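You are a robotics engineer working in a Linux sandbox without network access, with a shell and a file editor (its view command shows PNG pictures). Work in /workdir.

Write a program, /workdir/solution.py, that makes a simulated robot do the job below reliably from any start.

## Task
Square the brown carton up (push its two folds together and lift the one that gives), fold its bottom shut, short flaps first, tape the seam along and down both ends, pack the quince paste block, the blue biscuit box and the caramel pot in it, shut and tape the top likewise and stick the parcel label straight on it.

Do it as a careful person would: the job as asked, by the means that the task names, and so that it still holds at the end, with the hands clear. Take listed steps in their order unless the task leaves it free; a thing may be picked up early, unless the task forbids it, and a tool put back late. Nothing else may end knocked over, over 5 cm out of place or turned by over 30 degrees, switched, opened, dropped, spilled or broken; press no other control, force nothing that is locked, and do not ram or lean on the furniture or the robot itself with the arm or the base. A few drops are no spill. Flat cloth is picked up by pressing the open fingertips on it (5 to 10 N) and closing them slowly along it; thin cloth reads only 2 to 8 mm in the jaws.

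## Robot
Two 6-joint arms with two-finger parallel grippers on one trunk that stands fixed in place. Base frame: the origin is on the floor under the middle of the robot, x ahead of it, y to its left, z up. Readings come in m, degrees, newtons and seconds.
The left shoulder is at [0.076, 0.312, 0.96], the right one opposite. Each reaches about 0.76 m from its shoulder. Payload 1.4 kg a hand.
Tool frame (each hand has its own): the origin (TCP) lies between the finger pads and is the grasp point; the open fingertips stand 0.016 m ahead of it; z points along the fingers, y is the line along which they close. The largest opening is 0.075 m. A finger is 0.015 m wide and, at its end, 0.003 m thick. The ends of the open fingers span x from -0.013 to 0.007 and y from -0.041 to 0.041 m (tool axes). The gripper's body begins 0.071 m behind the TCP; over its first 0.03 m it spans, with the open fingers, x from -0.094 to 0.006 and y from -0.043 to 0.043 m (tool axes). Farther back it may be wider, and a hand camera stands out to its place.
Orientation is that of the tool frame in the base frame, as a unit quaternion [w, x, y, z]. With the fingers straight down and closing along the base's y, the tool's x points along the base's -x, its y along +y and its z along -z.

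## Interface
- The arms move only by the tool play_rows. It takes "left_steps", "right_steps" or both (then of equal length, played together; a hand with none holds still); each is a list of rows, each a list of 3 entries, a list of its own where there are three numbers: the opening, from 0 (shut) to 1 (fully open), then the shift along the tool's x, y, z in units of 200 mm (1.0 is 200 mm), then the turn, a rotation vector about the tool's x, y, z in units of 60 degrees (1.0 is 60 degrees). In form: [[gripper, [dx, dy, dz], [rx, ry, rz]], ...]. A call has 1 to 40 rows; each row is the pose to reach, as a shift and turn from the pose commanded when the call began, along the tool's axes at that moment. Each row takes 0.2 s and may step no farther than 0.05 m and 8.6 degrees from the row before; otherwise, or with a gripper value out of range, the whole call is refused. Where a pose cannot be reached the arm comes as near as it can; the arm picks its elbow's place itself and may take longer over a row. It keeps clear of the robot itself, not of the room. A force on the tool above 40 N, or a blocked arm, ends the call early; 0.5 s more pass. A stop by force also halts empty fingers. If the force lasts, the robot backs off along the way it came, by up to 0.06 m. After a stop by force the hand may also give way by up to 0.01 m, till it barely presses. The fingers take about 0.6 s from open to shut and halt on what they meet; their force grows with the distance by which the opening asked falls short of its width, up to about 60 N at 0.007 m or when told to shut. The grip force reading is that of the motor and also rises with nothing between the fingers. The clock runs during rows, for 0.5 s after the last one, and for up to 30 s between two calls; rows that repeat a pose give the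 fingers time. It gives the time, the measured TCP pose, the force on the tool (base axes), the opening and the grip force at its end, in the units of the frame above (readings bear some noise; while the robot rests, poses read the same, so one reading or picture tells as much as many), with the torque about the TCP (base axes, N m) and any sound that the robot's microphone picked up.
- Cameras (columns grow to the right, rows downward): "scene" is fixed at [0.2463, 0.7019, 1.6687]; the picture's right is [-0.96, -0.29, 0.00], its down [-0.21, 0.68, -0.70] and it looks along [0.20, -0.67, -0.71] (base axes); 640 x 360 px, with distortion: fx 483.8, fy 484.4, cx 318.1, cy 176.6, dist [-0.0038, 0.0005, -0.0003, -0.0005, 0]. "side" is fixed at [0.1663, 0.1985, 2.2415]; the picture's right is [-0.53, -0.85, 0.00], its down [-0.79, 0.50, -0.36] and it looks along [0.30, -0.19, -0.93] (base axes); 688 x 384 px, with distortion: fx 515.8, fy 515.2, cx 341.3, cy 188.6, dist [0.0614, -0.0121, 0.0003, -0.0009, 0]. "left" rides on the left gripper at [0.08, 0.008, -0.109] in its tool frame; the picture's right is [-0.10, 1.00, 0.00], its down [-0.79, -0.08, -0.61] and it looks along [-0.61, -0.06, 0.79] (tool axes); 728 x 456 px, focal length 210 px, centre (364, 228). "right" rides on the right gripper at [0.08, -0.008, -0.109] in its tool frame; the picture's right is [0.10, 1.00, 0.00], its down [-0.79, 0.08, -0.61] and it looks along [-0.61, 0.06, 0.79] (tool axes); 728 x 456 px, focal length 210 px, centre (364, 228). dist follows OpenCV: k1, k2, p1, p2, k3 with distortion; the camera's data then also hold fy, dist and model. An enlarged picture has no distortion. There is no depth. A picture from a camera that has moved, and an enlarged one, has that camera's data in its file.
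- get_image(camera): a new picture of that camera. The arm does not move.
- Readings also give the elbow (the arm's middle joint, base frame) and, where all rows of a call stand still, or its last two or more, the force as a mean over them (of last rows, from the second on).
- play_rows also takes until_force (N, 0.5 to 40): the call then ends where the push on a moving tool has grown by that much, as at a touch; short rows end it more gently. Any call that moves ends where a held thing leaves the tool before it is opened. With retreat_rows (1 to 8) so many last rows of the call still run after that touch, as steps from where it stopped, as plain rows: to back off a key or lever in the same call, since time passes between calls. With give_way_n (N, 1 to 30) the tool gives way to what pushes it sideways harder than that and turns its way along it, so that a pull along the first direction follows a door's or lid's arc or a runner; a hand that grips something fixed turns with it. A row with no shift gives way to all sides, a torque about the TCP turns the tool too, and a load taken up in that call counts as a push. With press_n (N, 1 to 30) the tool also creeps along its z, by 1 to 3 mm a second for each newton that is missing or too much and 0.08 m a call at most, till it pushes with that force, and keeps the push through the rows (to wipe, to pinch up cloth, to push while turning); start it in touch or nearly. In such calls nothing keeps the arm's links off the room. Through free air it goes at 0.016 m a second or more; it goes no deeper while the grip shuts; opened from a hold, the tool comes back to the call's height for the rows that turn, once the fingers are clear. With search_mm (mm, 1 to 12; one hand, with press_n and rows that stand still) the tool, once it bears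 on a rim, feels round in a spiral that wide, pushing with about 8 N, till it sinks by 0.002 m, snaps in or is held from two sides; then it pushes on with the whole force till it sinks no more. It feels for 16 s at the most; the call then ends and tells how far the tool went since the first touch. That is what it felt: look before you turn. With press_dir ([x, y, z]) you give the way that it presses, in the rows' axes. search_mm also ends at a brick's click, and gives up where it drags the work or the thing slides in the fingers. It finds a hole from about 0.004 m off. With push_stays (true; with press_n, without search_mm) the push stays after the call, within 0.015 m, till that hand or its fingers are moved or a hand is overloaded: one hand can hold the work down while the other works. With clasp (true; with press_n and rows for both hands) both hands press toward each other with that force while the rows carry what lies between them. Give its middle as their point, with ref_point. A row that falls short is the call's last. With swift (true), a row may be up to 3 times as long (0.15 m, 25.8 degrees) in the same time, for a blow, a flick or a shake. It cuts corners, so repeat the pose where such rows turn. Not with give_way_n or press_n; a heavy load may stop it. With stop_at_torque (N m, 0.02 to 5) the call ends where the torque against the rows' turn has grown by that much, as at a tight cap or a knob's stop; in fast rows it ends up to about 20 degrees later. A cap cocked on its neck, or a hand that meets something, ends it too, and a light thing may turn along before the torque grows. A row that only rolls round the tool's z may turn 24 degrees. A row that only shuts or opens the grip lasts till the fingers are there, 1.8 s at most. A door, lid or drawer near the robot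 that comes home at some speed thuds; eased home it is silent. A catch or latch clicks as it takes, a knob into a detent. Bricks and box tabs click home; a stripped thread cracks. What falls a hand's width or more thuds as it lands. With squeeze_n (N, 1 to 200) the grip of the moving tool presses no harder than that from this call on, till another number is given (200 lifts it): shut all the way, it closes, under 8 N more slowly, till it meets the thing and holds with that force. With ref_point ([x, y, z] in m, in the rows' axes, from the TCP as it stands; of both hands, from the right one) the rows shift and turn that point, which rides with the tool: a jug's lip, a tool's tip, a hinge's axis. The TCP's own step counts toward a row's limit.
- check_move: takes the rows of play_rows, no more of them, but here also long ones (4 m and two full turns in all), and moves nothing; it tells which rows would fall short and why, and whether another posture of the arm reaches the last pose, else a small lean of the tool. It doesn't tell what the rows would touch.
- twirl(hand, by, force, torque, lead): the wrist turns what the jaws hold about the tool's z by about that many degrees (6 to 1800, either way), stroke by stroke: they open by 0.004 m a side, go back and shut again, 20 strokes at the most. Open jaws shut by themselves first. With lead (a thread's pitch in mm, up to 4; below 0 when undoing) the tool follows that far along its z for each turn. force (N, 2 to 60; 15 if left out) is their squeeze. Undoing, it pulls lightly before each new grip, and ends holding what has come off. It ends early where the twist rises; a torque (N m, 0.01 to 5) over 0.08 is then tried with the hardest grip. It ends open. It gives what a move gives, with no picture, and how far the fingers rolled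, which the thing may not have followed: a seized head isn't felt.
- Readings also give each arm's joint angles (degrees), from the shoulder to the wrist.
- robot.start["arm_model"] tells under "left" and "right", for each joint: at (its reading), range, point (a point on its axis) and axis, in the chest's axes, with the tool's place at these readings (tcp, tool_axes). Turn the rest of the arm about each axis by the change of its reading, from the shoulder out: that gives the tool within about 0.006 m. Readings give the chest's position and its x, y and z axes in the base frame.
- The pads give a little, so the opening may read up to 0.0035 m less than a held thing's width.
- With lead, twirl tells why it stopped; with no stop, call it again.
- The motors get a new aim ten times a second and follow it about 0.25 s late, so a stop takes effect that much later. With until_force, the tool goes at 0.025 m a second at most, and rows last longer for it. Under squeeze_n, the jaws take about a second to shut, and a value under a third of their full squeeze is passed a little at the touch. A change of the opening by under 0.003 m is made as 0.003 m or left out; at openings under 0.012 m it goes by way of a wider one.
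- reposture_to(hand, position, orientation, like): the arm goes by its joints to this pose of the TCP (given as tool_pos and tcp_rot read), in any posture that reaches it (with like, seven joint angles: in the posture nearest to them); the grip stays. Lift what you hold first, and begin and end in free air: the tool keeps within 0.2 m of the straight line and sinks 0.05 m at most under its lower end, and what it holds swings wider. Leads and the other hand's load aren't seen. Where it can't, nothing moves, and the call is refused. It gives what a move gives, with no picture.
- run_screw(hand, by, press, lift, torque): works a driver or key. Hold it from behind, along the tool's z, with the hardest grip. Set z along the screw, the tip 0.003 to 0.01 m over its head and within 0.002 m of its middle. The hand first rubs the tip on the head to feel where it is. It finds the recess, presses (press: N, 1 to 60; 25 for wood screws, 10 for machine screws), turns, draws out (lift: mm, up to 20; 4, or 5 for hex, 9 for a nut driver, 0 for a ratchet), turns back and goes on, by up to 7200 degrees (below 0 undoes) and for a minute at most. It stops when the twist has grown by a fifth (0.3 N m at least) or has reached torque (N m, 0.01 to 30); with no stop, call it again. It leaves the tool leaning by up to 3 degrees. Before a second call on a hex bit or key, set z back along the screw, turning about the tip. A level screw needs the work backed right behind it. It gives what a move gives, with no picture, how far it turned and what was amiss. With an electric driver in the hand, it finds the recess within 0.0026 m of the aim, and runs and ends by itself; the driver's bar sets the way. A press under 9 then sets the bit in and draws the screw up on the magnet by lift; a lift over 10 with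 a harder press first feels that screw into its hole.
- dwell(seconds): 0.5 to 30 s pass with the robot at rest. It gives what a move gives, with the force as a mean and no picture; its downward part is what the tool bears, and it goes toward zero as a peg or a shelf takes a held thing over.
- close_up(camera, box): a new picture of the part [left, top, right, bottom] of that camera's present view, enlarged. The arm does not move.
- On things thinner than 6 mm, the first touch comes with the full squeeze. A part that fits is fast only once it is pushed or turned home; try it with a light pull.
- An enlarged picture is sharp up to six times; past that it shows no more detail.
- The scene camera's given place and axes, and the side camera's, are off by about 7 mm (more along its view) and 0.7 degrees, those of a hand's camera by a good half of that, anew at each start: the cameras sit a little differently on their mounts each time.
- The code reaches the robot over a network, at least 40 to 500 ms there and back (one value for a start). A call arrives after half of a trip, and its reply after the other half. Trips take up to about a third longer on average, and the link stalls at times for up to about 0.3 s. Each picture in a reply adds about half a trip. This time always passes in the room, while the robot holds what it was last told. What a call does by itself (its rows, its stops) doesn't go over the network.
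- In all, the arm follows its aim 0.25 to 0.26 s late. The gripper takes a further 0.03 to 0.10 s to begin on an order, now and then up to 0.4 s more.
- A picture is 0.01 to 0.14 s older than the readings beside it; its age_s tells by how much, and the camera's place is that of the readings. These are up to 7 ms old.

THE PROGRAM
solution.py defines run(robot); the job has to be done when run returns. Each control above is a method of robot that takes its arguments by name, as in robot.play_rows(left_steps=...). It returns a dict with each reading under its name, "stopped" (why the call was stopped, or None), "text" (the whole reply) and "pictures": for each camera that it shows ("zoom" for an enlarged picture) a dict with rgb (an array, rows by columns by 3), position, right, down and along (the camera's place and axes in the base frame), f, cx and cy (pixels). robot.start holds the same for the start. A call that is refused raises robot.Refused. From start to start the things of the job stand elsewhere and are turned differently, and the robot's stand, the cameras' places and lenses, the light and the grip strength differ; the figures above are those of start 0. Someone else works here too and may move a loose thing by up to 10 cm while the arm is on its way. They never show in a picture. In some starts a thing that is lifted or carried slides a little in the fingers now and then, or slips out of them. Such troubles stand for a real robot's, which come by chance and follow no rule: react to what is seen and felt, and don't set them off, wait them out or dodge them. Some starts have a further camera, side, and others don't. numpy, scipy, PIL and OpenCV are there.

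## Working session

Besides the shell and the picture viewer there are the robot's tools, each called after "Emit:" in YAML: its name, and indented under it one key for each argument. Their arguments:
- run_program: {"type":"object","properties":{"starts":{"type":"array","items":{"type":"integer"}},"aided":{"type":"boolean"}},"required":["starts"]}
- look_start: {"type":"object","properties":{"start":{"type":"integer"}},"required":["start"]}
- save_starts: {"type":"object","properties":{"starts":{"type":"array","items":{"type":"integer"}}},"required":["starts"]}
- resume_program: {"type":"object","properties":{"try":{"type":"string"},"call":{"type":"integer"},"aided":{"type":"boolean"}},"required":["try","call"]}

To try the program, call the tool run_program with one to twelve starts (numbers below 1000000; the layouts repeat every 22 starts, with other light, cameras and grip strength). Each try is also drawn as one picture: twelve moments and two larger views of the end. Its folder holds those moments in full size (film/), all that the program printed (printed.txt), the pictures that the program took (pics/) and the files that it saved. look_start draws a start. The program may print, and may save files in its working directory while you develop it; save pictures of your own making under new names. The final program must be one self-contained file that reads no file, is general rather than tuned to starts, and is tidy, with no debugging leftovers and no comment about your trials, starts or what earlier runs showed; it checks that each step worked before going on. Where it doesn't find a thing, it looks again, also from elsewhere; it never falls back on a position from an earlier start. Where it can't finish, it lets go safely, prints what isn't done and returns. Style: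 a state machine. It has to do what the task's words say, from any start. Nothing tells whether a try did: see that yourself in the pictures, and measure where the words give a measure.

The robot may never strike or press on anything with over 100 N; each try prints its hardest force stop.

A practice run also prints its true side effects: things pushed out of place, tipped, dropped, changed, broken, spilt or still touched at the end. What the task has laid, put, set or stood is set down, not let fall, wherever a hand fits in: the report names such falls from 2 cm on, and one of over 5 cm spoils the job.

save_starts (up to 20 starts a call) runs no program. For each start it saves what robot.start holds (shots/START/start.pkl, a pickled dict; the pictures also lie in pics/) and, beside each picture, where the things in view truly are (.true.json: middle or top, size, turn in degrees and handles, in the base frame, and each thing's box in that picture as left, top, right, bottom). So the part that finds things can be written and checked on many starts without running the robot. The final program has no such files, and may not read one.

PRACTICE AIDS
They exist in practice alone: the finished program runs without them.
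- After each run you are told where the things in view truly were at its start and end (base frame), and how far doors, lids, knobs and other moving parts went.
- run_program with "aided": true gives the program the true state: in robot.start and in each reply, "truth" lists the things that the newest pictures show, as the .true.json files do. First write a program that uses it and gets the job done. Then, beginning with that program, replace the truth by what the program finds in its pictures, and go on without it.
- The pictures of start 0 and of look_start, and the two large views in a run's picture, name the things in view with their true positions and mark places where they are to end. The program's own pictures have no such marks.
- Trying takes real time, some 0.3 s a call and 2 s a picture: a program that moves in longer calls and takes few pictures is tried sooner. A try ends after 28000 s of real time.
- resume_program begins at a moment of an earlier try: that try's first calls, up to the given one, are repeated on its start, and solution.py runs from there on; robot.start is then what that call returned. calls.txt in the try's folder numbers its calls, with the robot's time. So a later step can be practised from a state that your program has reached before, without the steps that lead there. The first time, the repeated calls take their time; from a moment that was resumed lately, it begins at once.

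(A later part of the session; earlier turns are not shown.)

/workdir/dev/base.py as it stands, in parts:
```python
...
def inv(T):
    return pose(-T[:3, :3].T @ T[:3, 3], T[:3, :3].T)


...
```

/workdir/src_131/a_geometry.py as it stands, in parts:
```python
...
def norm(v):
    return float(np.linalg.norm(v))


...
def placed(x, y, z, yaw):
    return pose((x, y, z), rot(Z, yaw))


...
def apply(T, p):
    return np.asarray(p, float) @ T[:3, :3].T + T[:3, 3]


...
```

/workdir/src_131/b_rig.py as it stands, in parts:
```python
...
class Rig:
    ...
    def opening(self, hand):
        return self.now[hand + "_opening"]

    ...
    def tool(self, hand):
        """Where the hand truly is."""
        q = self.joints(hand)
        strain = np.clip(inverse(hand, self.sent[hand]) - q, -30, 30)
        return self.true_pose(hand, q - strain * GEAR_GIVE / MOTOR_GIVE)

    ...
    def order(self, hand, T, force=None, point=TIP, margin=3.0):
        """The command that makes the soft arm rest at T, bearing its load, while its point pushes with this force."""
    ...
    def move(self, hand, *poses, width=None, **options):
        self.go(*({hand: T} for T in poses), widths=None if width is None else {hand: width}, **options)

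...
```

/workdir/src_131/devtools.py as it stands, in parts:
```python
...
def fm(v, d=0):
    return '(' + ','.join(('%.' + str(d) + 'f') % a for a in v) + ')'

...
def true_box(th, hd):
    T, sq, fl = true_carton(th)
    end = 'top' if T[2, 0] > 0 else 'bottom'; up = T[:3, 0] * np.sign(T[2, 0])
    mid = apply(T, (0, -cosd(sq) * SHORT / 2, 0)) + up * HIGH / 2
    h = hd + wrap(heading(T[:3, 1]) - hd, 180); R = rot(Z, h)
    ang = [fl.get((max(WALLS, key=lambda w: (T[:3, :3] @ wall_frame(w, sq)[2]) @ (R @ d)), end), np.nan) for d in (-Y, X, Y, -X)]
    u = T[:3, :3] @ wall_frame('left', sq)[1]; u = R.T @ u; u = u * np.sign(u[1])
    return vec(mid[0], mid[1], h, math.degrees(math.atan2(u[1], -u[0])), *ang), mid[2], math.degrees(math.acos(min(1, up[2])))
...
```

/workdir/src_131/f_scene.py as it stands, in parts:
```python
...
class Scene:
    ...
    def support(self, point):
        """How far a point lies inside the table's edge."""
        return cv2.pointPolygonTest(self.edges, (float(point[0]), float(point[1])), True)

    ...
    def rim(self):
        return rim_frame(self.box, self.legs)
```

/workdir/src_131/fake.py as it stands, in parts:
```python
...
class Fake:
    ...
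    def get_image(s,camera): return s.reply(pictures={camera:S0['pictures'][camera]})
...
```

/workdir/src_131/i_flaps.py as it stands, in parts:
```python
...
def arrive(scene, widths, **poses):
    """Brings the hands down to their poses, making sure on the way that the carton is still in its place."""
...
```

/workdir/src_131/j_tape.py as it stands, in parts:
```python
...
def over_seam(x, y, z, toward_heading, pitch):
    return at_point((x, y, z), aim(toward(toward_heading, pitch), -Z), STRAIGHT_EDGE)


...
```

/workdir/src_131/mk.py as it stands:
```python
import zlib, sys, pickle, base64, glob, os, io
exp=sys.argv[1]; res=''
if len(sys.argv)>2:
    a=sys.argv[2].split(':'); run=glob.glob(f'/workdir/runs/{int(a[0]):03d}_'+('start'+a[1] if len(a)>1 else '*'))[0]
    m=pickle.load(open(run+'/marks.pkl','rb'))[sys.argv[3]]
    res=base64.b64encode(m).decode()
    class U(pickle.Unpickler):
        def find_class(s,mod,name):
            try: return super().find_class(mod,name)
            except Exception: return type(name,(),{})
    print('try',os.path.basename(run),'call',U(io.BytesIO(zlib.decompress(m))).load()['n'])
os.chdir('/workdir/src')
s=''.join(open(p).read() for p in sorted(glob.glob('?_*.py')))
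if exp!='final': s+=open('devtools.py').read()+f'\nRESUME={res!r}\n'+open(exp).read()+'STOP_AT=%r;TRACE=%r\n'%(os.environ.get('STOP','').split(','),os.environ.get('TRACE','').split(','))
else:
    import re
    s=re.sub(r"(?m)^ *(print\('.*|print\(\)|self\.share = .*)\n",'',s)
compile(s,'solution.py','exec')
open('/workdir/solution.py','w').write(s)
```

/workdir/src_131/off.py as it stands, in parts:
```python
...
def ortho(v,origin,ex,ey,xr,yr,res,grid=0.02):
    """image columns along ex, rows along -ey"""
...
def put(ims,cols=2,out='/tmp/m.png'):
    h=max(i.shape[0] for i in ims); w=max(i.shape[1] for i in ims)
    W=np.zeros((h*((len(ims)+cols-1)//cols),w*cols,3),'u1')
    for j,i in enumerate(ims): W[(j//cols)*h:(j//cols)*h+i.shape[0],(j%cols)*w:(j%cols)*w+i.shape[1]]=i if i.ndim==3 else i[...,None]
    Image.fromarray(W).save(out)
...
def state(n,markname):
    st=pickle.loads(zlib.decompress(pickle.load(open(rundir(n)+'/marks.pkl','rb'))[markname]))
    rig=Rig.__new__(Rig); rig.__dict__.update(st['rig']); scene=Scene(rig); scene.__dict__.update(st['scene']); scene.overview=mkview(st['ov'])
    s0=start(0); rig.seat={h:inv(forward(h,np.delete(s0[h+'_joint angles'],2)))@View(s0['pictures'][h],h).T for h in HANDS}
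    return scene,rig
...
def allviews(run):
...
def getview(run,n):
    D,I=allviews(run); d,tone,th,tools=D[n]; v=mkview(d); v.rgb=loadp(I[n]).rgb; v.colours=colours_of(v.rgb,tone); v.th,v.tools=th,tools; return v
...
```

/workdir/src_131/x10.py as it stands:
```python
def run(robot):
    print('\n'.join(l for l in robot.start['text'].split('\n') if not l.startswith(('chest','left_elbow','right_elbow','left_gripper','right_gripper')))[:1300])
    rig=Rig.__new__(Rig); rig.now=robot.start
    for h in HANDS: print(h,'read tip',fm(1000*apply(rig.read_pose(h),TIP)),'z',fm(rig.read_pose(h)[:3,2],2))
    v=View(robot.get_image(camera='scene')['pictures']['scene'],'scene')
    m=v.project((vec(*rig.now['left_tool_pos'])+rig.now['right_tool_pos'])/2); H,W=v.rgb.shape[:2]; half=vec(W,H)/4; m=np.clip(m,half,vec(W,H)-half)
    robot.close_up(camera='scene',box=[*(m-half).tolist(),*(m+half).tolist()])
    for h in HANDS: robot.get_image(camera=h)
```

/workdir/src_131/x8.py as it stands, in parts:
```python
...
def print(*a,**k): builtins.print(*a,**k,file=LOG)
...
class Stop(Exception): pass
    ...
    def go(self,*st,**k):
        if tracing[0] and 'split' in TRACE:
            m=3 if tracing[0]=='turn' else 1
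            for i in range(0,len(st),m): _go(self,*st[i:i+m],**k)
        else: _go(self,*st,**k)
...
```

View /tmp/m2.png

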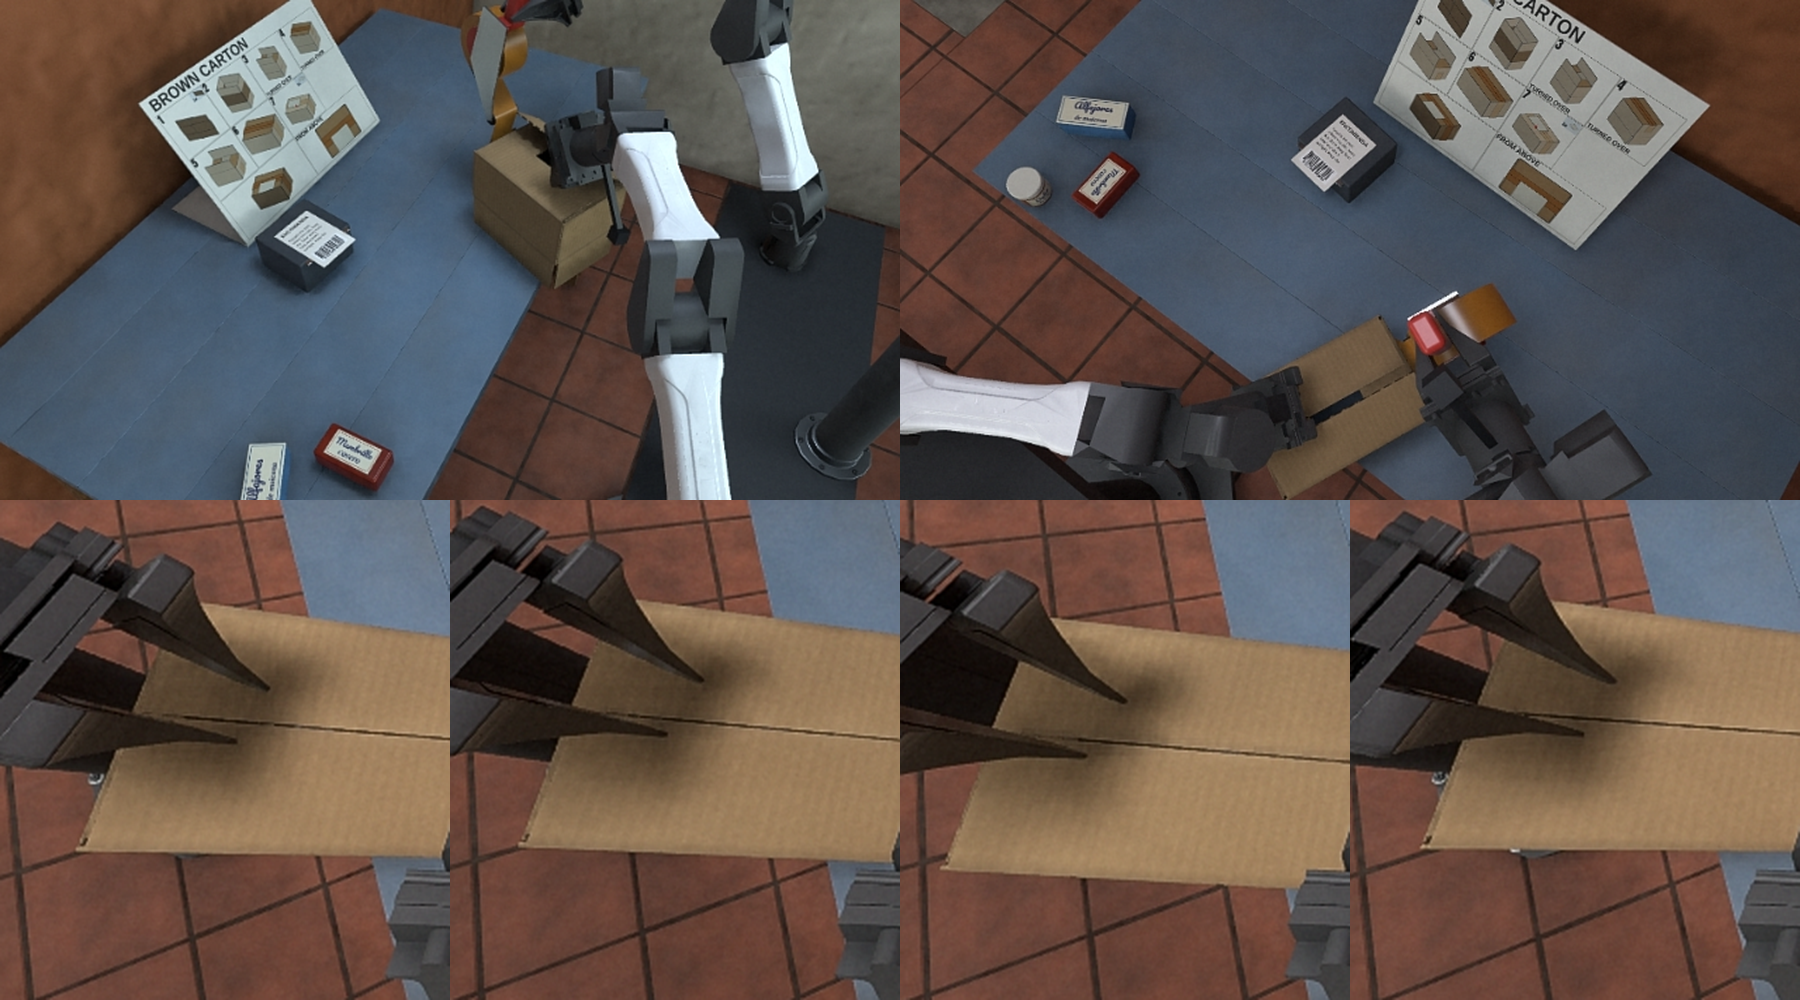

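```bash
cd /workdir/runs; cat /workdir/src/off.py; for d in 130_* 132_*; do echo -n "$d "; grep -h "   hold" $d/log.txt | tr -d '\n'; echo; done; grep -n "STRAIGHT_EDGE *=\|^TIP\|^FLAP\|^LONG\|^SHUT\|^CARD\|^ROLLER" /workdir/src/?_*.py; cat /workdir/src/d_vision.py
```

```text
import os,pickle,json,glob,sys
for p in sorted(glob.glob('/workdir/src/?_*.py'))+['/workdir/src/devtools.py']: exec(compile(open(p).read(),p,'exec'))
def start(i): return pickle.load(open(f'/workdir/shots/{i}/start.pkl','rb'))
def true0(i):
    th={}
    for f in glob.glob(f'/workdir/shots/{i%22}/pics/*.true.json')+glob.glob(f'/workdir/shots/{i%22+22}/pics/*.true.json'):
        for t in json.load(open(f))['things']: th.setdefault(t['name'],t)
    return th
def rundir(n):
    a=str(n).split(':'); return glob.glob(f'/workdir/runs/{int(a[0]):03d}_'+('start'+a[1] if len(a)>1 else '*'))[0]
def loadv(n,name):
    b=rundir(n)+'/'+name
    v=View.__new__(View); v.camera='scene'; v.__dict__.update(pickle.load(open(b+'.pkl','rb'))); v.rgb=np.array(Image.open(b+'.png').convert('RGB')); v.covered=np.zeros(v.rgb.shape[:2],'u1'); return v
def loadp(path):
    d=json.load(open(path.replace('.png','.json'))); d['rgb']=np.array(Image.open(path).convert('RGB')); return View(d,path.split('_')[-1][:-4])
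def ortho(v,origin,ex,ey,xr,yr,res,grid=0.02):
    """image columns along ex, rows along -ey"""
    xs=np.arange(xr[0],xr[1],res); ys=np.arange(yr[1],yr[0],-res)
    P=np.asarray(origin)+xs[None,:,None]*ex+ys[:,None,None]*ey
    uv=v.project(P).astype('f4'); im=cv2.remap(v.rgb,uv[...,0],uv[...,1],cv2.INTER_LINEAR)
    im=np.clip((im/255.)**0.7*255*1.15,0,255).astype('u1')
    if grid:
        for g in np.arange(math.ceil(xr[0]/grid),xr[1]/grid):
            c=int(round((g*grid-xr[0])/res))
            if c<im.shape[1]: im[::5,c]=(255,255,0); cv2.putText(im,'%d'%round(g*grid*1000),(c+1,10),0,0.35,(255,255,255),1)
        for g in np.arange(math.ceil(yr[0]/grid),yr[1]/grid):
            r=int(round((yr[1]-g*grid)/res))
            if r<im.shape[0]: im[r,::5]=(255,255,0); cv2.putText(im,'%d'%round(g*grid*1000),(1,r-1),0,0.35,(255,255,255),1)
    return im
def put(ims,cols=2,out='/tmp/m.png'):
    h=max(i.shape[0] for i in ims); w=max(i.shape[1] for i in ims)
    W=np.zeros((h*((len(ims)+cols-1)//cols),w*cols,3),'u1')
    for j,i in enumerate(ims): W[(j//cols)*h:(j//cols)*h+i.shape[0],(j%cols)*w:(j%cols)*w+i.shape[1]]=i if i.ndim==3 else i[...,None]
    Image.fromarray(W).save(out)
def mkview(d):
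    v=View.__new__(View); v.__dict__.update(d); v.covered=np.zeros(v.colours.shape,'u1') if v.colours is not None else None; return v
def survey(n):
    V,th=pickle.load(open(rundir(n)+'/survey.pkl','rb')); return [mkview(d) for d in V],th
def line(im,v,P,col,closed=True):
    P=np.asarray(P)
    if (apply(inv(v.T),P)[:,2]>0.03).all(): cv2.polylines(im,[np.int32(np.clip(v.project(P),-3000,3000)*16)],closed,col,1,cv2.LINE_AA,4)
def draw_truth(v,th):
    im=v.rgb.copy()
    for n,t in th.items():
        if 'carton' in n or 'size' not in t or 'gun' in n or 'feeder' in n: continue
        s=vec(*t['size'])/2; R=rot(Z,t['yaw']); c=np.array(t['centre'])
        line(im,v,[c+R@(s*(a,b,1)) for a,b in ((1,1),(1,-1),(-1,-1),(-1,1))],(0,255,0))
    C,sq,fl=true_carton(th)
    for w,e in FLAPS:
        if w in ('back','left') or sq>20:
            h,a,d,n,wd=flap_frame(w,e,fl.get((w,e),0),sq); line(im,v,apply(C,[h+a*wd/2,h+a*wd/2+d*FLAP,h-a*wd/2+d*FLAP,h-a*wd/2]),(255,255,0))
    return im
def state(n,markname):
    st=pickle.loads(zlib.decompress(pickle.load(open(rundir(n)+'/marks.pkl','rb'))[markname]))
    rig=Rig.__new__(Rig); rig.__dict__.update(st['rig']); scene=Scene(rig); scene.__dict__.update(st['scene']); scene.overview=mkview(st['ov'])
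    s0=start(0); rig.seat={h:inv(forward(h,np.delete(s0[h+'_joint angles'],2)))@View(s0['pictures'][h],h).T for h in HANDS}
    return scene,rig
def rebuild(rig,path,camera=None):
    v=loadp(path); cam=v.camera=camera or v.camera; zoomed='zoom' in path
    if cam in HANDS:
        v.seat=rig.seat[cam]; v.joints=inverse(cam,v.T@inv(v.seat)); v.T=rig.true_pose(cam,v.joints)@rig.mount[cam]@v.seat
    else: v.T=rig.mount[cam]@v.seat
    v.colours=colours_of(v.rgb,np.median(rig.table_tones[cam],axis=0) if hasattr(rig,'table_tones') else rig.table_tone[cam]); return v
def pics(n,cam): return sorted(glob.glob(f'{rundir(n)}/pics/*_{cam}.png'))
def drawn(v,bodies,cls=False):
    im=PAL[v.colours].copy() if cls else v.rgb.copy(); o=outline(v,v.T,bodies)
    if o:
        for p in o[3]: cv2.circle(im,tuple(np.int32(np.round(p))),1,(0,255,0),-1)
    return im
def shot_index(run):
    calls=[l.split() for l in open(rundir(run)+'/calls.txt') if l[0].isdigit()]
    ns=[int(c[0]) for c in calls if c[-1] in ('get_image','close_up')]
    fs=sorted((p for p in glob.glob(rundir(run)+'/pics/*.png') if not os.path.basename(p).startswith('000_')),key=lambda p:int(os.path.basename(p).split('_')[0]))
    return dict(zip(ns[len(ns)-len(fs):],fs))
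def shot(rig,run,call):
    p=shot_index(run)[call]; return rebuild(rig,p,'scene' if 'zoom' in p else None)
def bright(im): return np.clip((im/255.)**0.75*255,0,255).astype('u1')

_AV={}
def allviews(run):
    if run not in _AV:
        D={}; f=open(rundir(run)+'/views.pkl','rb')
        try:
            while True: r=pickle.load(f); D[r[0]]=r[1:]
        except EOFError: pass
        fs=sorted((p for p in glob.glob(rundir(run)+'/pics/*.png') if not os.path.basename(p).startswith('000_')),key=lambda p:int(os.path.basename(p).split('_')[0]))
        _AV[run]=D,shot_index(run)
    return _AV[run]
def getview(run,n):
    D,I=allviews(run); d,tone,th,tools=D[n]; v=mkview(d); v.rgb=loadp(I[n]).rgb; v.colours=colours_of(v.rgb,tone); v.th,v.tools=th,tools; return v
def layouts():
    out={}
    for d in sorted(glob.glob('/workdir/runs/*_start*')):
        r,s=os.path.basename(d).split('_start')
        if int(r)<77 or not os.path.exists(d+'/marks.pkl'): continue
        m=[k for k in pickle.load(open(d+'/marks.pkl','rb')) if k.startswith('clear3')]
        if m: out[int(s)%22]=(r+':'+s,m[0])
    return dict(sorted(out.items()))
130_start128    hold (-59,-3,6)   hold (-59,-3,4)
130_start134    hold (-59,-7,4)   hold (-60,-7,6)
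130_start136    hold (-58,-1,7)   hold (-57,-6,6)
130_start137    hold (-57,3,5)   hold (-58,3,5)
130_start138    hold (-58,-1,6)   hold (-58,-2,7)
130_start139    hold (-57,2,7)   hold (-59,-2,8)
130_start140    hold (-55,2,7)   hold (-58,0,3)
130_start141    hold (-57,2,3)   hold (-59,-7,6)
130_start142    hold (-57,-6,8)   hold (-58,-5,8)
130_start143    hold (-56,-7,10)   hold (-59,-7,7)
130_start144    hold (-56,-4,8)   hold (-57,-3,8)
130_start145    hold (-57,3,5)   hold (-59,4,5)
132_start146    hold (-62,-7,5)   hold (-62,-5,3)
132_start147    hold (-57,-1,5)   hold (-59,-4,5)
132_start148    hold (-59,-6,3)   hold (-63,-5,4)
132_start149    hold (-57,-3,6)   hold (-58,-2,5)
132_start150    hold (-58,-2,7)   hold (-57,-3,7)
132_start151    hold (-60,-7,3)   hold (-62,-8,4)
132_start152    hold (-59,-2,3)   hold (-58,-1,6)
132_start153    hold (-59,-2,4)   hold (-62,-4,3)
132_start154    hold (-54,5,6)   hold (-57,3,3)
132_start155    hold (-58,-5,4)   hold (-59,-4,4)
132_start156    hold (-60,-6,7)   hold (-60,-6,8)
132_start157    hold (-55,2,5)   hold (-59,-1,6)
/workdir/src/a_geometry.py:123:TIP = vec(0, 0, 0.016)
/workdir/src/a_geometry.py:124:STRAIGHT_EDGE = vec(0.006, 0, 0.016)                       # the fingertips' corner on the camera's side
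/workdir/src/c_models.py:54:LONG, SHORT, HIGH, CARD = 0.21, 0.14, 0.101, 0.0035
/workdir/src/c_models.py:55:FLAP, SLOT = 0.071, 0.004
/workdir/src/c_models.py:57:FLAPS = [(wall, end) for end in ("bottom", "top") for wall in WALLS]
/workdir/src/c_models.py:115:ROLLER = 0.012
/workdir/src/f_scene.py:7:FLAP_STATES = (UPRIGHT, (0, 60, 0, 60), (22, 80, 0, 84), ONE_FOLDED, FOLDED, SHUT)

# ================================================================ seeing


def tones(rgb):
    """How warm, how red and how light each pixel is."""
    log = np.log(cv2.GaussianBlur(rgb.astype(np.float32), (0, 0), 0.7) + 6)
    return np.dstack([log[..., 0] - log[..., 2], log[..., 0] - log[..., 1], log.mean(2)])


def table_tone(rgb):
    """The table is the coldest large thing in most pictures."""
    tone = tones(rgb)[::3, ::3].reshape(-1, 3)
    lit = tone[tone[:, 2] >= min(3.6, np.median(tone[:, 2]))]
    return np.median(lit[lit[:, 0] < np.percentile(lit[:, 0], 4) + 0.12], axis=0)


def colours_of(rgb, table):
    """Names the colour of each pixel, judged against the table's tone."""
    warm, red, light = np.moveaxis(tones(rgb) - table, 2, 0)
    bare = np.float32((np.abs(warm) < 0.1) & (light > -1.1))[::4, ::4]
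    shade = cv2.GaussianBlur(bare * np.float32(light[::4, ::4]), (0, 0), 8) / (cv2.GaussianBlur(bare, (0, 0), 8) + 0.02)
    shade = np.minimum(cv2.resize(shade, light.shape[::-1]), 0)
    colours = np.select(
        [red > 0.5 + 0.28 * warm, (warm > 1.12) & (red < 0.5 * warm), (warm > 0.56) & (red < 0.51 * warm), warm > 0.56,
         warm < -0.2, (warm > 0.12) & (light > 0.08 + 1.2 * shade), warm < 0.12 - 0.17 * np.clip(light, -0.7, 0)],
        [RED, AMBER, CARDBOARD, OTHER, BLUE, WHITE, TOP], DARK).astype(np.uint8)
    colours[light < -1.25] = DARK
    return colours


def colour_at(view, uv):
    uv = np.asarray(uv, np.float32)
    return cv2.remap(view.colours, uv[..., 0], uv[..., 1], cv2.INTER_NEAREST, borderValue=UNSEEN)


def among(found, colours):
    table = np.zeros(UNSEEN + 1, bool)
    table[list(colours)] = True
    return table[found]


def outline(view, T, bodies, spacing=5.0):
    """Points on the bodies' common outline as (corner, corner, share between them), their pixels and outward normals."""
    corners = np.concatenate(bodies)
    local = apply(inv(T), corners)
    if local[:, 2].min() < 0.015:
        return None
    uv = local[:, :2] / local[:, 2:] * view.f + view.c
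    height, width = view.colours.shape
    cover, edges, first = np.zeros((height, width), np.uint8), [], 0
    for body in bodies:
        hull = first + cv2.convexHull(uv[first:first + len(body)].astype(np.float32), returnPoints=False).ravel()
        cv2.fillConvexPoly(cover, np.int32(np.clip(uv[hull], -2e4, 2e4) * 8), 1, shift=3)
        edges.append(np.column_stack([hull, np.roll(hull, -1)]))
        first += len(body)
    edges = np.concatenate(edges)
    run = uv[edges[:, 1]] - uv[edges[:, 0]]
    length = np.linalg.norm(run, axis=1) + 1e-9
    count = np.minimum(np.round(length / spacing), 80).astype(int)
    which = np.repeat(np.arange(len(edges)), count)
    share = (np.arange(len(which)) - np.repeat(np.cumsum(count) - count, count) + 0.5) / count[which]
    a, b = edges[which].T
    points = local[a] + share[:, None] * (local[b] - local[a])
    at, normal = points[:, :2] / points[:, 2:] * view.f + view.c, (run[:, ::-1] * (1, -1) / length[:, None])[which]
    beside = np.int32(np.round(at + 2.5 * normal))
    free = (beside > 3).all(1) & (beside < (width - 4, height - 4)).all(1)
    free[free] = cover[beside[free, 1], beside[free, 0]] == 0
    return (a[free], b[free], share[free], at[free], normal[free]) if free.any() else None


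def edge_near(view, at, normal, radius, inner, outer):
    """How far along each normal the colour changes from inner to outer (nan if it doesn't), and where it speaks against an edge."""
    reach = np.arange(-radius - 3, radius + 4)
    line = (at[:, None] + reach[:, None] * normal[:, None]).astype(np.float32)
    found = colour_at(view, line)
    inside, outside = among(found, inner), among(found, outer)
    tone = cv2.remap(view.rgb, line[..., 0], line[..., 1], cv2.INTER_LINEAR).astype(np.float32)
    change = np.linalg.norm(tone[:, 2:] - tone[:, :-2], axis=2)
    gate = (inside[:, :-6] | inside[:, 1:-5]) & (outside[:, 6:] | outside[:, 5:-1])
    best = np.argmax(gate * change[:, 2:-2] / (1 + np.abs(reach[3:-3]) / radius), axis=1)
    rows = np.arange(len(at))
    before, peak, after = (change[rows, best + k] for k in (1, 2, 3))
    shift = best - radius + np.clip((after - before) / np.maximum(2 * (2 * peak - before - after), 1e-3), -1, 1)
    sides = [radius, radius + 6]
    against = (found[:, sides] == TOP).all(1) | inside[:, sides].all(1)
    return np.where(gate[rows, best], shift, np.nan), against


def fit(views, model, start, spread, radii=(12, 6, 3, 3), places=None, likely=None):
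    """The parameters that lay the model's outlines on the pictures' edges.

    model(x) lists things as (bodies, own colours, colours around); places(x), if given, the cameras' poses.
    Also returns, for each thing, how many outline points agree with the pictures and how many speak against them."""
    x, spread = np.array(start, float), np.asarray(spread, float)
    places = places or (lambda x: [view.T for view in views])
    f, c = np.array([view.f for view in views]), np.array([view.c for view in views])
    for radius in radii:
        marks, first, things, cameras = [], 0, model(x), places(x)
        votes = np.zeros((len(things), 2))
        for k, (bodies, inner, outer) in enumerate(things):
            for i, view in enumerate(views):
                points = outline(view, cameras[i], bodies)
                if points:
                    a, b, share, at, normal = points
                    shift, against = edge_near(view, at, normal, radius, inner, outer)
                    agree, bare = np.abs(shift) < 2, view.covered[tuple(np.int32(at + 2.5 * normal).T[::-1])] == 0
                    votes[k] += agree.sum(), (against & bare & ~agree).sum()
                    marks.append(np.column_stack([a + first, b + first, np.full(len(a), i), share, at + shift[:, None] * normal, normal]))
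            first += sum(map(len, bodies))
        marks = np.concatenate(marks or [np.zeros((0, 8))])
        marks = marks[~np.isnan(marks[:, 4])]
        if len(marks) < 8:
            break
        a, b, i = marks[:, :3].astype(int).T

        def misfit(x):
            corners, T = np.concatenate([body for thing in model(x) for body in thing[0]]), np.array(places(x))[i]
            local = np.einsum("nji,nj->ni", T[:, :3, :3], corners[a] + marks[:, 3:4] * (corners[b] - corners[a]) - T[:, :3, 3])
            return ((local[:, :2] / local[:, 2:] * f[i] + c[i] - marks[:, 4:6]) * marks[:, 6:]).sum(1)

        off = misfit(x)
        slope = np.column_stack([(misfit(x + 0.01 * spread * e) - off) / 0.01 for e in np.eye(len(x))])
        step, hold = np.zeros(len(x)), 2.0 * radius
        for scale in np.geomspace(radius, radius / 5, 8):
            weight = 1 / (1 + ((off + slope @ step) / scale) ** 2)
            step = np.linalg.solve(slope.T * weight @ slope + hold * np.eye(len(x)), -slope.T @ (weight * off) - hold * (x - (start if likely is None else likely)) / spread)
        x = x + step * spread
    return x, votes


def contrast(view, bodies):
    """How plainly the picture shows an edge, whatever its colours, along each body's own outline."""
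    steps = [np.zeros(10)]
    for points in filter(None, (outline(view, view.T, [body], 3.0) for body in bodies)):
        sides = np.float32([points[3] + s * points[4] for s in (-1.5, 1.5)])
        inner, outer = np.log(cv2.remap(view.rgb, sides[..., 0], sides[..., 1], cv2.INTER_LINEAR) + 12.0)
        steps.append(np.minimum(np.linalg.norm(inner - outer, axis=1), 0.6))
    return float(np.concatenate(steps).mean() / 0.6)


def best_shift(view, bodies, T, shifts, doubt=1.0):
    """The shift in the frame T with which the bodies show most plainly, and that contrast, less a doubt that grows with the shift."""
    score, shift = max((contrast(view, [apply(T, body + shift) for body in bodies]) - doubt * norm(shift), shift) for shift in itertools.product(*shifts))
    return vec(*shift), score


# ---- top views

CELL = 0.004
GRID = np.dstack(np.meshgrid(np.arange(0.2, 1.0, CELL), np.arange(-0.9, 0.62, CELL), indexing="ij"))


def top_view(views, z):
    """For each colour, the share of the views that show it at each cell of a level; hands in the way don't count."""
    points = np.dstack([GRID, np.full(GRID.shape[:2], z)])
    counts = np.zeros((UNSEEN + 1,) + GRID.shape[:2], np.float32)
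    for view in views:
        found = colour_at(view, view.project(points))
        counts += found == np.arange(UNSEEN + 1)[:, None, None]
    return counts / (counts[:UNSEEN].sum(0) - 0.7 * counts[DARK] + 0.3)


def stamp(kind, yaw, grown=0):
    half = int(np.abs(np.concatenate(kind.bodies)[:, :2]).max() * 1.3 / CELL) + 8
    mask = np.zeros((2 * half + 1, 2 * half + 1), np.uint8)
    for body in kind.bodies:
        cv2.fillConvexPoly(mask, cv2.convexHull(np.int32(((body @ rot(Z, yaw).T)[:, 1::-1] / CELL + half) * 8)), 1, shift=3)
    return cv2.dilate(mask, np.ones((2 * grown + 1,) * 2, np.uint8)).astype(np.float32)


def candidates(views, kind, count=3, known=None):
    """The likeliest places of a thing on the table, as (x, y, yaw), and as many again near its last known place."""
    high = np.concatenate(kind.bodies)[:, 2].max()
    low, top = top_view(views, TABLE + max(0.008, high - 0.036)), top_view(views, TABLE + high - 0.003)
    own = top[list(kind.colours)].sum(0)
    inside = own + low[kind.telling] + top[WHITE] * (WHITE in kind.colours)
    scores, yaws = [], np.arange(0, kind.period, 10.0) - kind.period // 20 * 10
    for yaw in yaws:
        core = stamp(kind, yaw)
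        ring = stamp(kind, yaw, 5) - stamp(kind, yaw, 2)
        scores.append(cv2.filter2D(inside, -1, core / core.sum()) - 1.5 * cv2.filter2D(own, -1, ring / ring.sum()))
    turn, score, found = np.argmax(scores, axis=0), np.max(scores, axis=0), []
    for far in [0] * count + ([] if known is None else [np.linalg.norm(GRID - known[:2], axis=2) > 0.16] * count):
        cell = np.unravel_index(np.argmax(score - 9 * far), score.shape)
        found.append(vec(*GRID[cell], yaws[turn[cell]]))
        score[np.linalg.norm(GRID - GRID[cell], axis=2) < 0.04] = -9
    return found
```

```bash
cd /workdir/src; cat > /tmp/h1.py <<'E'
exec(open('/workdir/src/off.py').read())
import re
out=[];data=[]
for d in sorted(glob.glob('/workdir/runs/13[0245]_*')):
    r,s=os.path.basename(d).split('_start'); run=r+':'+s
    marks=[k for k in pickle.load(open(d+'/marks.pkl','rb')) if k.startswith('tape')]
    D,I=allviews(run)
    for m in marks:
        scene,rig=state(run,m); W=scene.rim(); n0=int(m[4:])
        ns=[n for n in sorted(D) if n>n0 and n<n0+70 and D[n][0]['camera']=='right' and norm(apply(inv(W)@D[n][3]['left'],STRAIGHT_EDGE)-(-0.058,0,0.004))<0.025]
        if not ns or ns[0] not in I: continue
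        v=getview(run,ns[0]); h=apply(inv(W)@v.tools['left'],STRAIGHT_EDGE)
        im=ortho(v,W[:3,3],W[:3,0],W[:3,1],(-0.085,-0.025),(-0.035,0.035),0.00033,0)
        cv2.putText(im,'%s %.0f'%(s,1000*h[1]),(2,14),0,0.5,(255,255,0),1); out.append(im); data.append((run,m,ns[0]))
put(out,10); pickle.dump(data,open('/tmp/holds.pkl','wb'))
E
python3 /tmp/h1.py
```

```text
Traceback (most recent call last):
  File "/tmp/h1.py", line 12, in <module>
    v=getview(run,ns[0]); h=apply(inv(W)@v.tools['left'],STRAIGHT_EDGE)
  File "<string>", line 90, in getview
  File "<string>", line 36, in mkview
AttributeError: 'View' object has no attribute 'colours'
```

View /tmp/m.png

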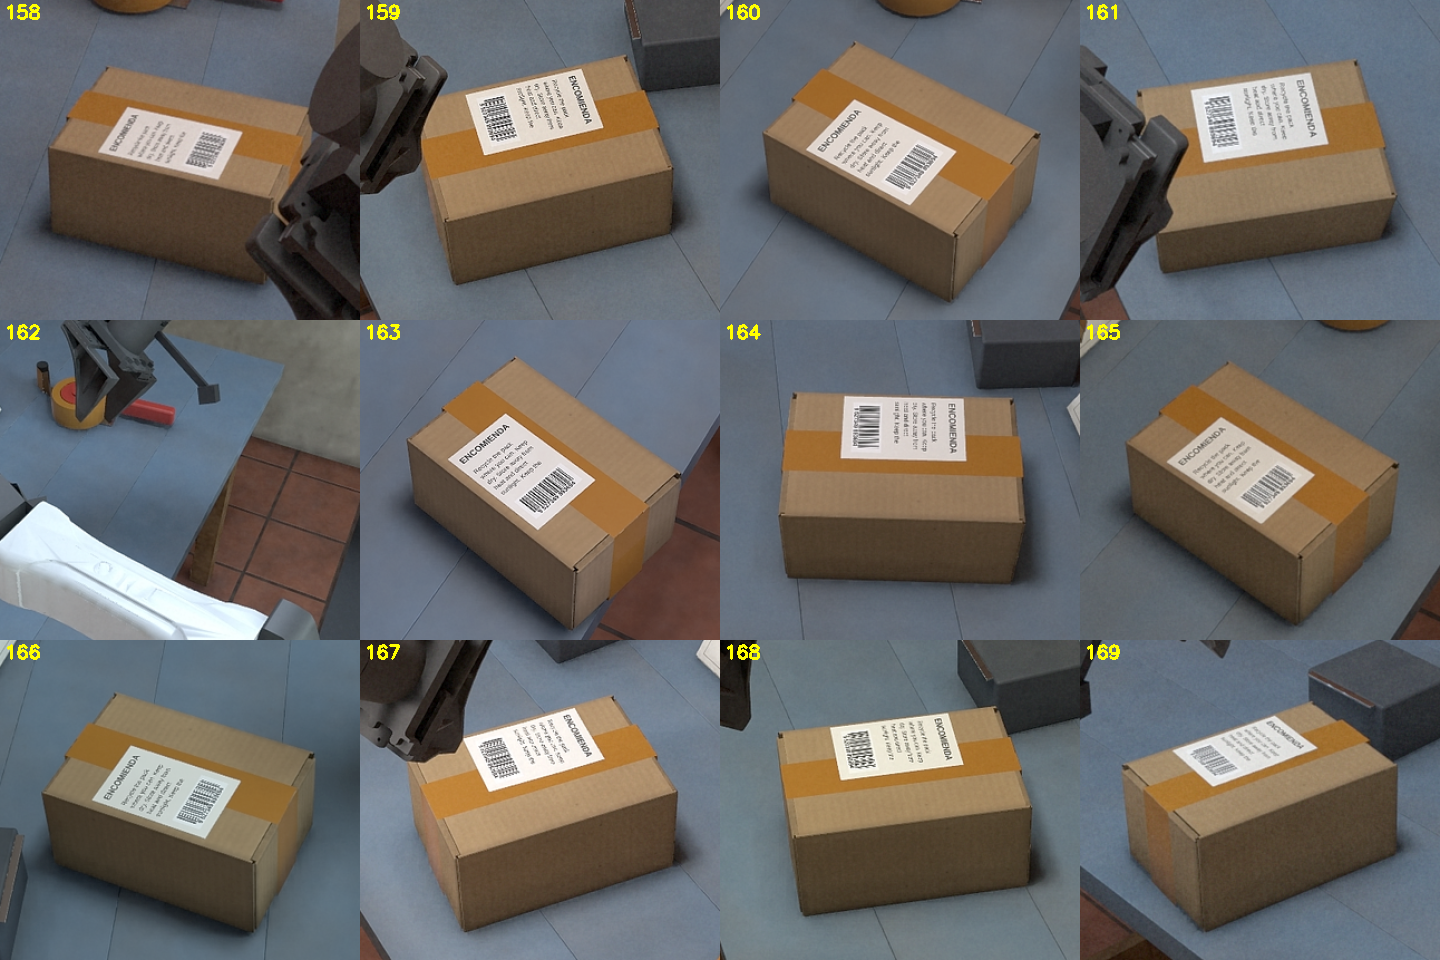

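```bash
cd /workdir/src; sed -i "s/v.covered=np.zeros(v.colours.shape,'u1') if v.colours is not None else None; return v/v.covered=np.zeros(v.colours.shape,'u1') if d.get('colours') is not None else d.get('covered'); return v/" off.py; python3 /tmp/h1.py
```

```text
(no output)
```

View /tmp/m.png

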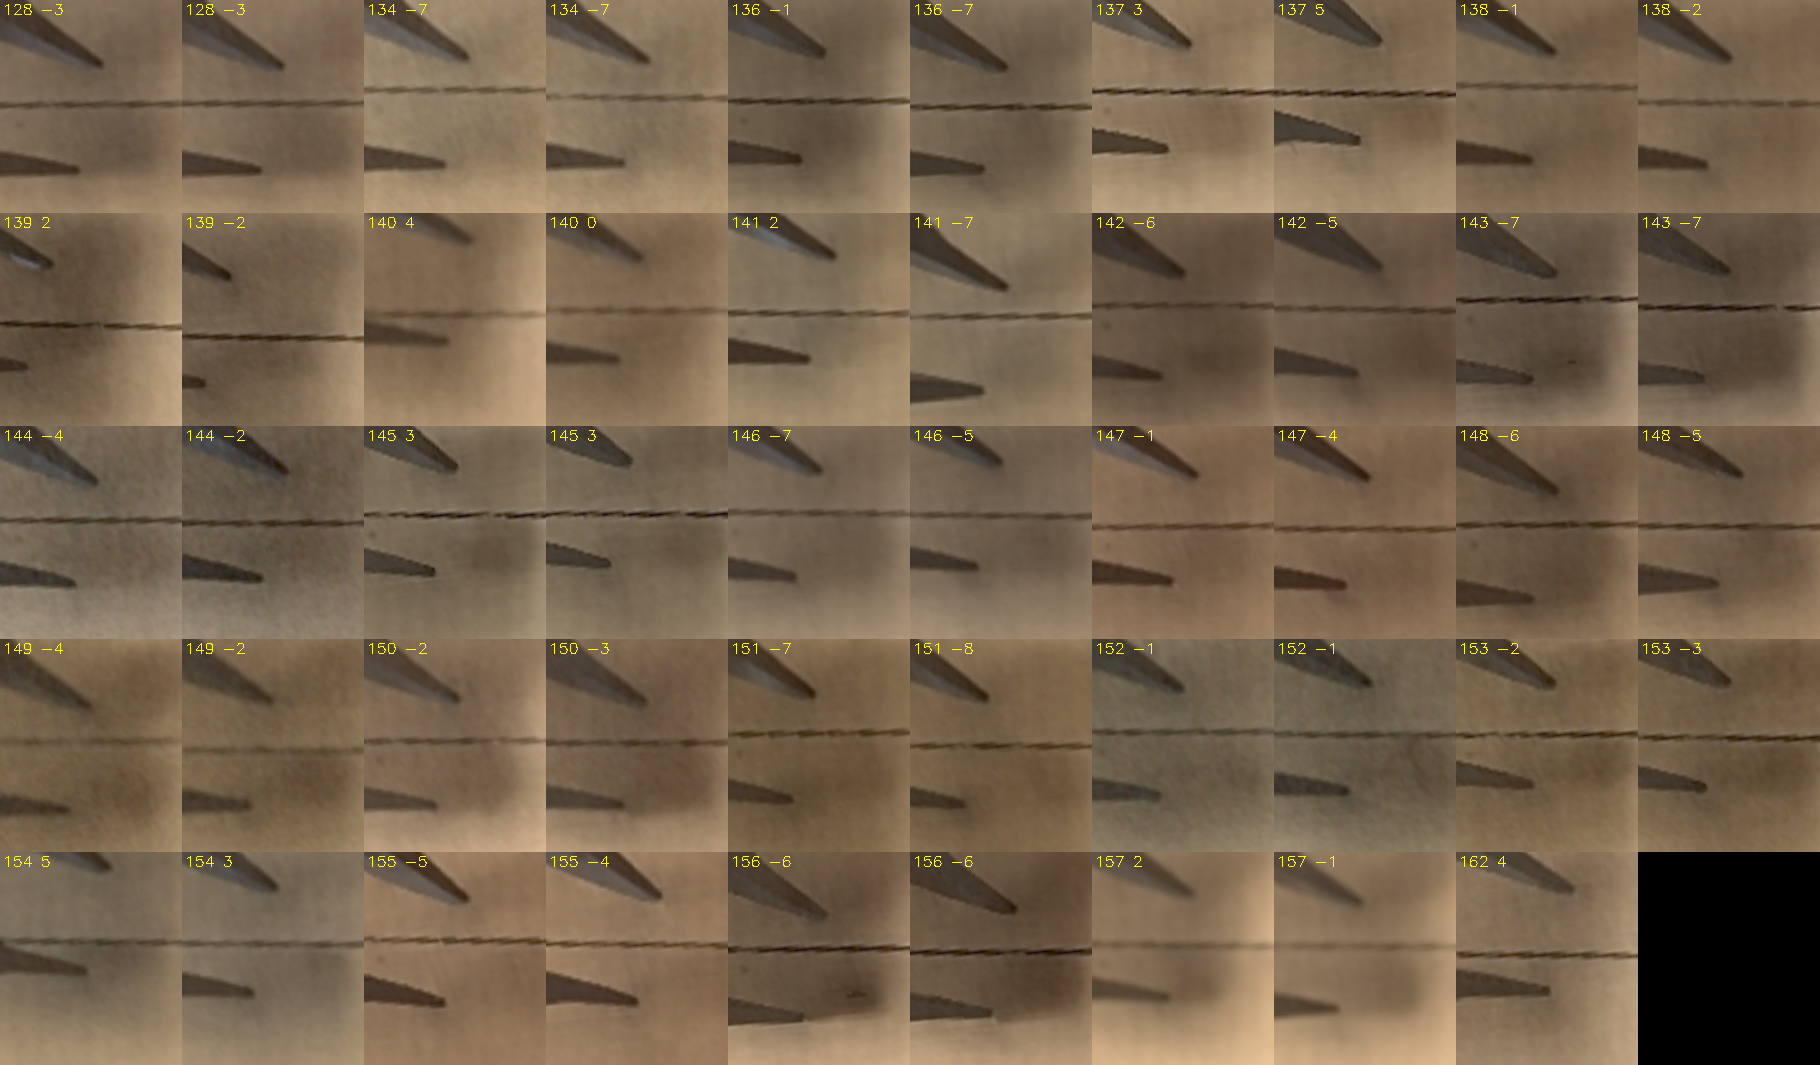

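```bash
cd /workdir/src; cat > x9.py <<'E'
exec_x8=None
def hold_test(scene):
    rig,W=scene.rig,scene.rim()
    def st(tag):
        rig.robot.fresh={}; rig.robot.get_image(camera='side'); t,z,tilt=true_box(rig.robot.fresh,scene.box[2]); F=inv(placed(t[0],t[1],z,t[2]))
        T=inv(W)@rig.tool('left')
        print(tag,fm(t*(1000,1000,1,1,1,1,1,1),1),'tilt%.1f'%tilt,'inW',fm(1000*apply(T,STRAIGHT_EDGE)),'roll%.0f'%math.degrees(math.asin(T[2,1])),'true',fm(1000*apply(F@rig.tool('left'),STRAIGHT_EDGE)),'o%.0f'%(1000*rig.opening('left')),fm(rig.now['left_wrist_force']))
    def holding(z, down, ahead=0.0, y=0):
        return rig.order("left", W @ over_seam(-0.055, y, z, -12, 50), ahead * W[:3, 0] - down * Z, STRAIGHT_EDGE)
    print('support',scene.support(scene.box),scene.support(apply(W,(-0.06,0,0))))
    arrive(scene, {"left": 0.066}, left=holding(0.05, 0)); st('above')
    for last,y in ((0.03,0),(0.04,0),(0.04,-0.006)):
        for z,down,width in ((0.034, 0, 0.06), (0.03, 6, 0.052), (0.022, 12, 0.044), (0.012, 16, max(last,0.036)), (0.002, 17, last), (0.002, 20, last), (0.002, 23, last)):
            rig.go({"left": holding(z, down,0,y), "width": {"left": width}}, step=0.008, turn=4); st('%s %s'%(z,down))
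        rig.move('left',holding(0.002,23,6,y),step=0.006,turn=3); st('ahead')
        rig.move('left',holding(0.002,23,0,y),step=0.006,turn=3); st('back')
        rig.go({"left":holding(0.012,14,0,y),"width":{"left":0.044}},{"left":holding(0.05,0,0,y),"width":{"left":0.066}},step=0.008); st('above')
    raise Stop()
tape_seam=hold_test
E
cat x9.py x8.py > x10.py; STOP=turn TRACE=INSPECT python3 mk.py x10.py 134:162 tape255; grep -n "def arrive" -A22 i_flaps.py h_square.py | cut -d- -f3- | head -40; grep -n "def support" -A8 f_scene.py
```

```text
try 134_start162 call 255
i_flaps.py:29:def arrive(scene, widths, **poses):
    """Brings the hands down to their poses, making sure on the way that the carton is still in its place."""
    rig = scene.rig
    rig.travel(widths, **{h: [rig.eased(h, shifted(T, up * Z)) for up in (0.1, 0.06)] for h, T in poses.items()})
    scene.confirm_carton(list(poses))
    poses = {h: rig.eased(h, T) for h, T in poses.items()}
    rig.go(poses, step=0.015)
    rig.settle(**poses)


def bend_outward(scene, flaps, most, forces):
    """Each hand pushes a flap outward, against the other's push; flaps gives for each its side, its angle and the hand's axes."""
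    rig, W = scene.rig, scene.rim()

    def bending(share, off=0.0, force=0.0, up=0.0):
        stage = {}
        for h, (out, first, R) in flaps.items():
            a = first - share * (first + most)
            T = at_point(on_flap(out, a, 0.054, -0.009 - off) + up * Z, R)
            stage[h] = rig.order(h, W @ T, force * W[:3, :3] @ flap_normal(out, a - 12 * sind(2 * a)))
        return stage
    arrive(scene, {h: 0 for h in HANDS}, **bending(0, 0.02))
    rig.go(*[bending(s, 0, np.interp(s, (0, 0.2, 1), forces)) for s in np.linspace(0, 1, 7)], step=0.008)
35:    def support(self, point):
36-        """How far a point lies inside the table's edge."""
37-        return cv2.pointPolygonTest(self.edges, (float(point[0]), float(point[1])), True)
38-
39-    def home(self, *hands):
40-        self.rig.travel(**{h: self.rig.true_pose(h, HOME[h]) for h in hands or HANDS})
41-
42-    def views(self, point, radius, hands=HANDS):
43-        return [self.rig.zoom(self.overview, point, radius)] + [self.rig.look(h) for h in hands]
```

Emit:
resume_program:
  try: "133_start162"
  call: 271
  aided: true

```text
start 162: the program ran to its end; ended at 582 s after 79 calls; force stops 0; side effects: none; picture: runs/137_start162/film.png
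truly, at the start (base frame, m): brown carton middle [0.541, -0.153, 0.742], turned -90.0 degrees; quince paste block middle [0.768, 0.151, 0.758], turned 88.0 degrees; brown carton inside top [0.496, -0.153, 0.813], turned -90.0 degrees; blue biscuit box middle [0.496, 0.056, 0.761], turned -56.0 degrees; caramel pot middle [0.485, 0.167, 0.764], turned -101.0 degrees; parcel label middle [0.756, -0.034, 0.815], turned -100.0 degrees; brown carton left bottom flap middle [0.458, -0.118, 0.748], turned to 0.0 degrees (shut 90.0, open 0.0); brown carton front bottom flap middle [0.454, -0.153, 0.742], turned to 0.0 degrees (shut 90.0, open 0.0); brown carton back bottom flap middle [0.455, -0.293, 0.751], turned to 0.0 degrees (shut 90.0, open 0.0); brown carton left wall middle [0.541, -0.118, 0.748], turned to 2.0 degrees (shut 90.0, open 0.0); brown carton back wall middle [0.541, -0.293, 0.751], turned to 178.0 degrees (shut 90.0, open 0.0); brown carton left top flap middle [0.623, -0.117, 0.748], turned to 0.0 degrees (shut 90.0, open 0.0); brown carton front top flap middle [0.627, -0.152, 0.742], turned to 0.0 degrees (shut 90.0, open 0.0)
truly, at the end (base frame, m): brown carton middle [0.47, -0.21, 0.861], turned 156.0 degrees; quince paste block middle [0.509, 0.246, 0.758], turned -180.0 degrees; brown carton inside top [0.441, -0.275, 0.906], turned 156.0 degrees; blue biscuit box middle [0.59, 0.338, 0.761], turned -60.0 degrees; caramel pot middle [0.433, 0.337, 0.764], turned 4.0 degrees; parcel label middle [0.756, -0.034, 0.815], turned -100.0 degrees; brown carton right bottom flap middle [0.375, -0.246, 0.91], turned to 87.0 degrees (shut 90.0, open 0.0); brown carton front bottom flap middle [0.458, -0.236, 0.934], turned to 52.2 degrees (shut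 90.0, open 0.0); brown carton back bottom flap middle [0.422, -0.315, 0.934], turned to 52.2 degrees (shut 90.0, open 0.0); brown carton right wall middle [0.343, -0.232, 0.861], turned to 89.8 degrees (shut 90.0, open 0.0); brown carton back wall middle [0.411, -0.341, 0.861], turned to 90.2 degrees (shut 90.0, open 0.0); brown carton left bottom flap middle [0.505, -0.305, 0.91], turned to 87.0 degrees (shut 90.0, open 0.0); brown carton right top flap middle [0.343, -0.231, 0.779], turned to -0.0 degrees (shut 90.0, open 0.0); brown carton left wall middle [0.538, -0.319, 0.861], turned to 89.8 degrees (shut 90.0, open 0.0); brown carton front top flap middle [0.47, -0.21, 0.775], turned to 1.0 degrees (shut 90.0, open 0.0); brown carton back top flap middle [0.411, -0.34, 0.775], turned to 1.3 degrees (shut 90.0, open 0.0)
truly, parts that move: brown carton left bottom flap turns from 90 (shut) to 0 (open) degrees: 0 at the start, 0 to 90 on the way, 87 at the end; brown carton front bottom flap turns from 90 (shut) to 0 (open) degrees: 0 at the start, 0 to 90.3 on the way, 52.2 at the end; brown carton back bottom flap turns from 90 (shut) to 0 (open) degrees: 0 at the start, 0 to 90.3 on the way, 52.2 at the end; brown carton left wall turns from 90 (shut) to 0 (open) degrees: 2 at the start, 2 to 89.9 on the way, 89.8 at the end; brown carton back wall turns from 90 (shut) to 0 (open) degrees: 178 at the start, 90.1 to 178 on the way, 90.2 at the end; brown carton left top flap turns from 90 (shut) to 0 (open) degrees: 0 at the start, 0 to 0 on the way, 0 at the end; brown carton front top flap turns from 90 (shut) to 0 (open) degrees: 0 at the start, -0.1 to 2 on the way, 1 at the end; brown carton right bottom flap turns from 90 (shut) to 0 (open) degrees: 86.7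 at the start, 86.7 to 90 on the way, 87 at the end
smooth run 1 1
```

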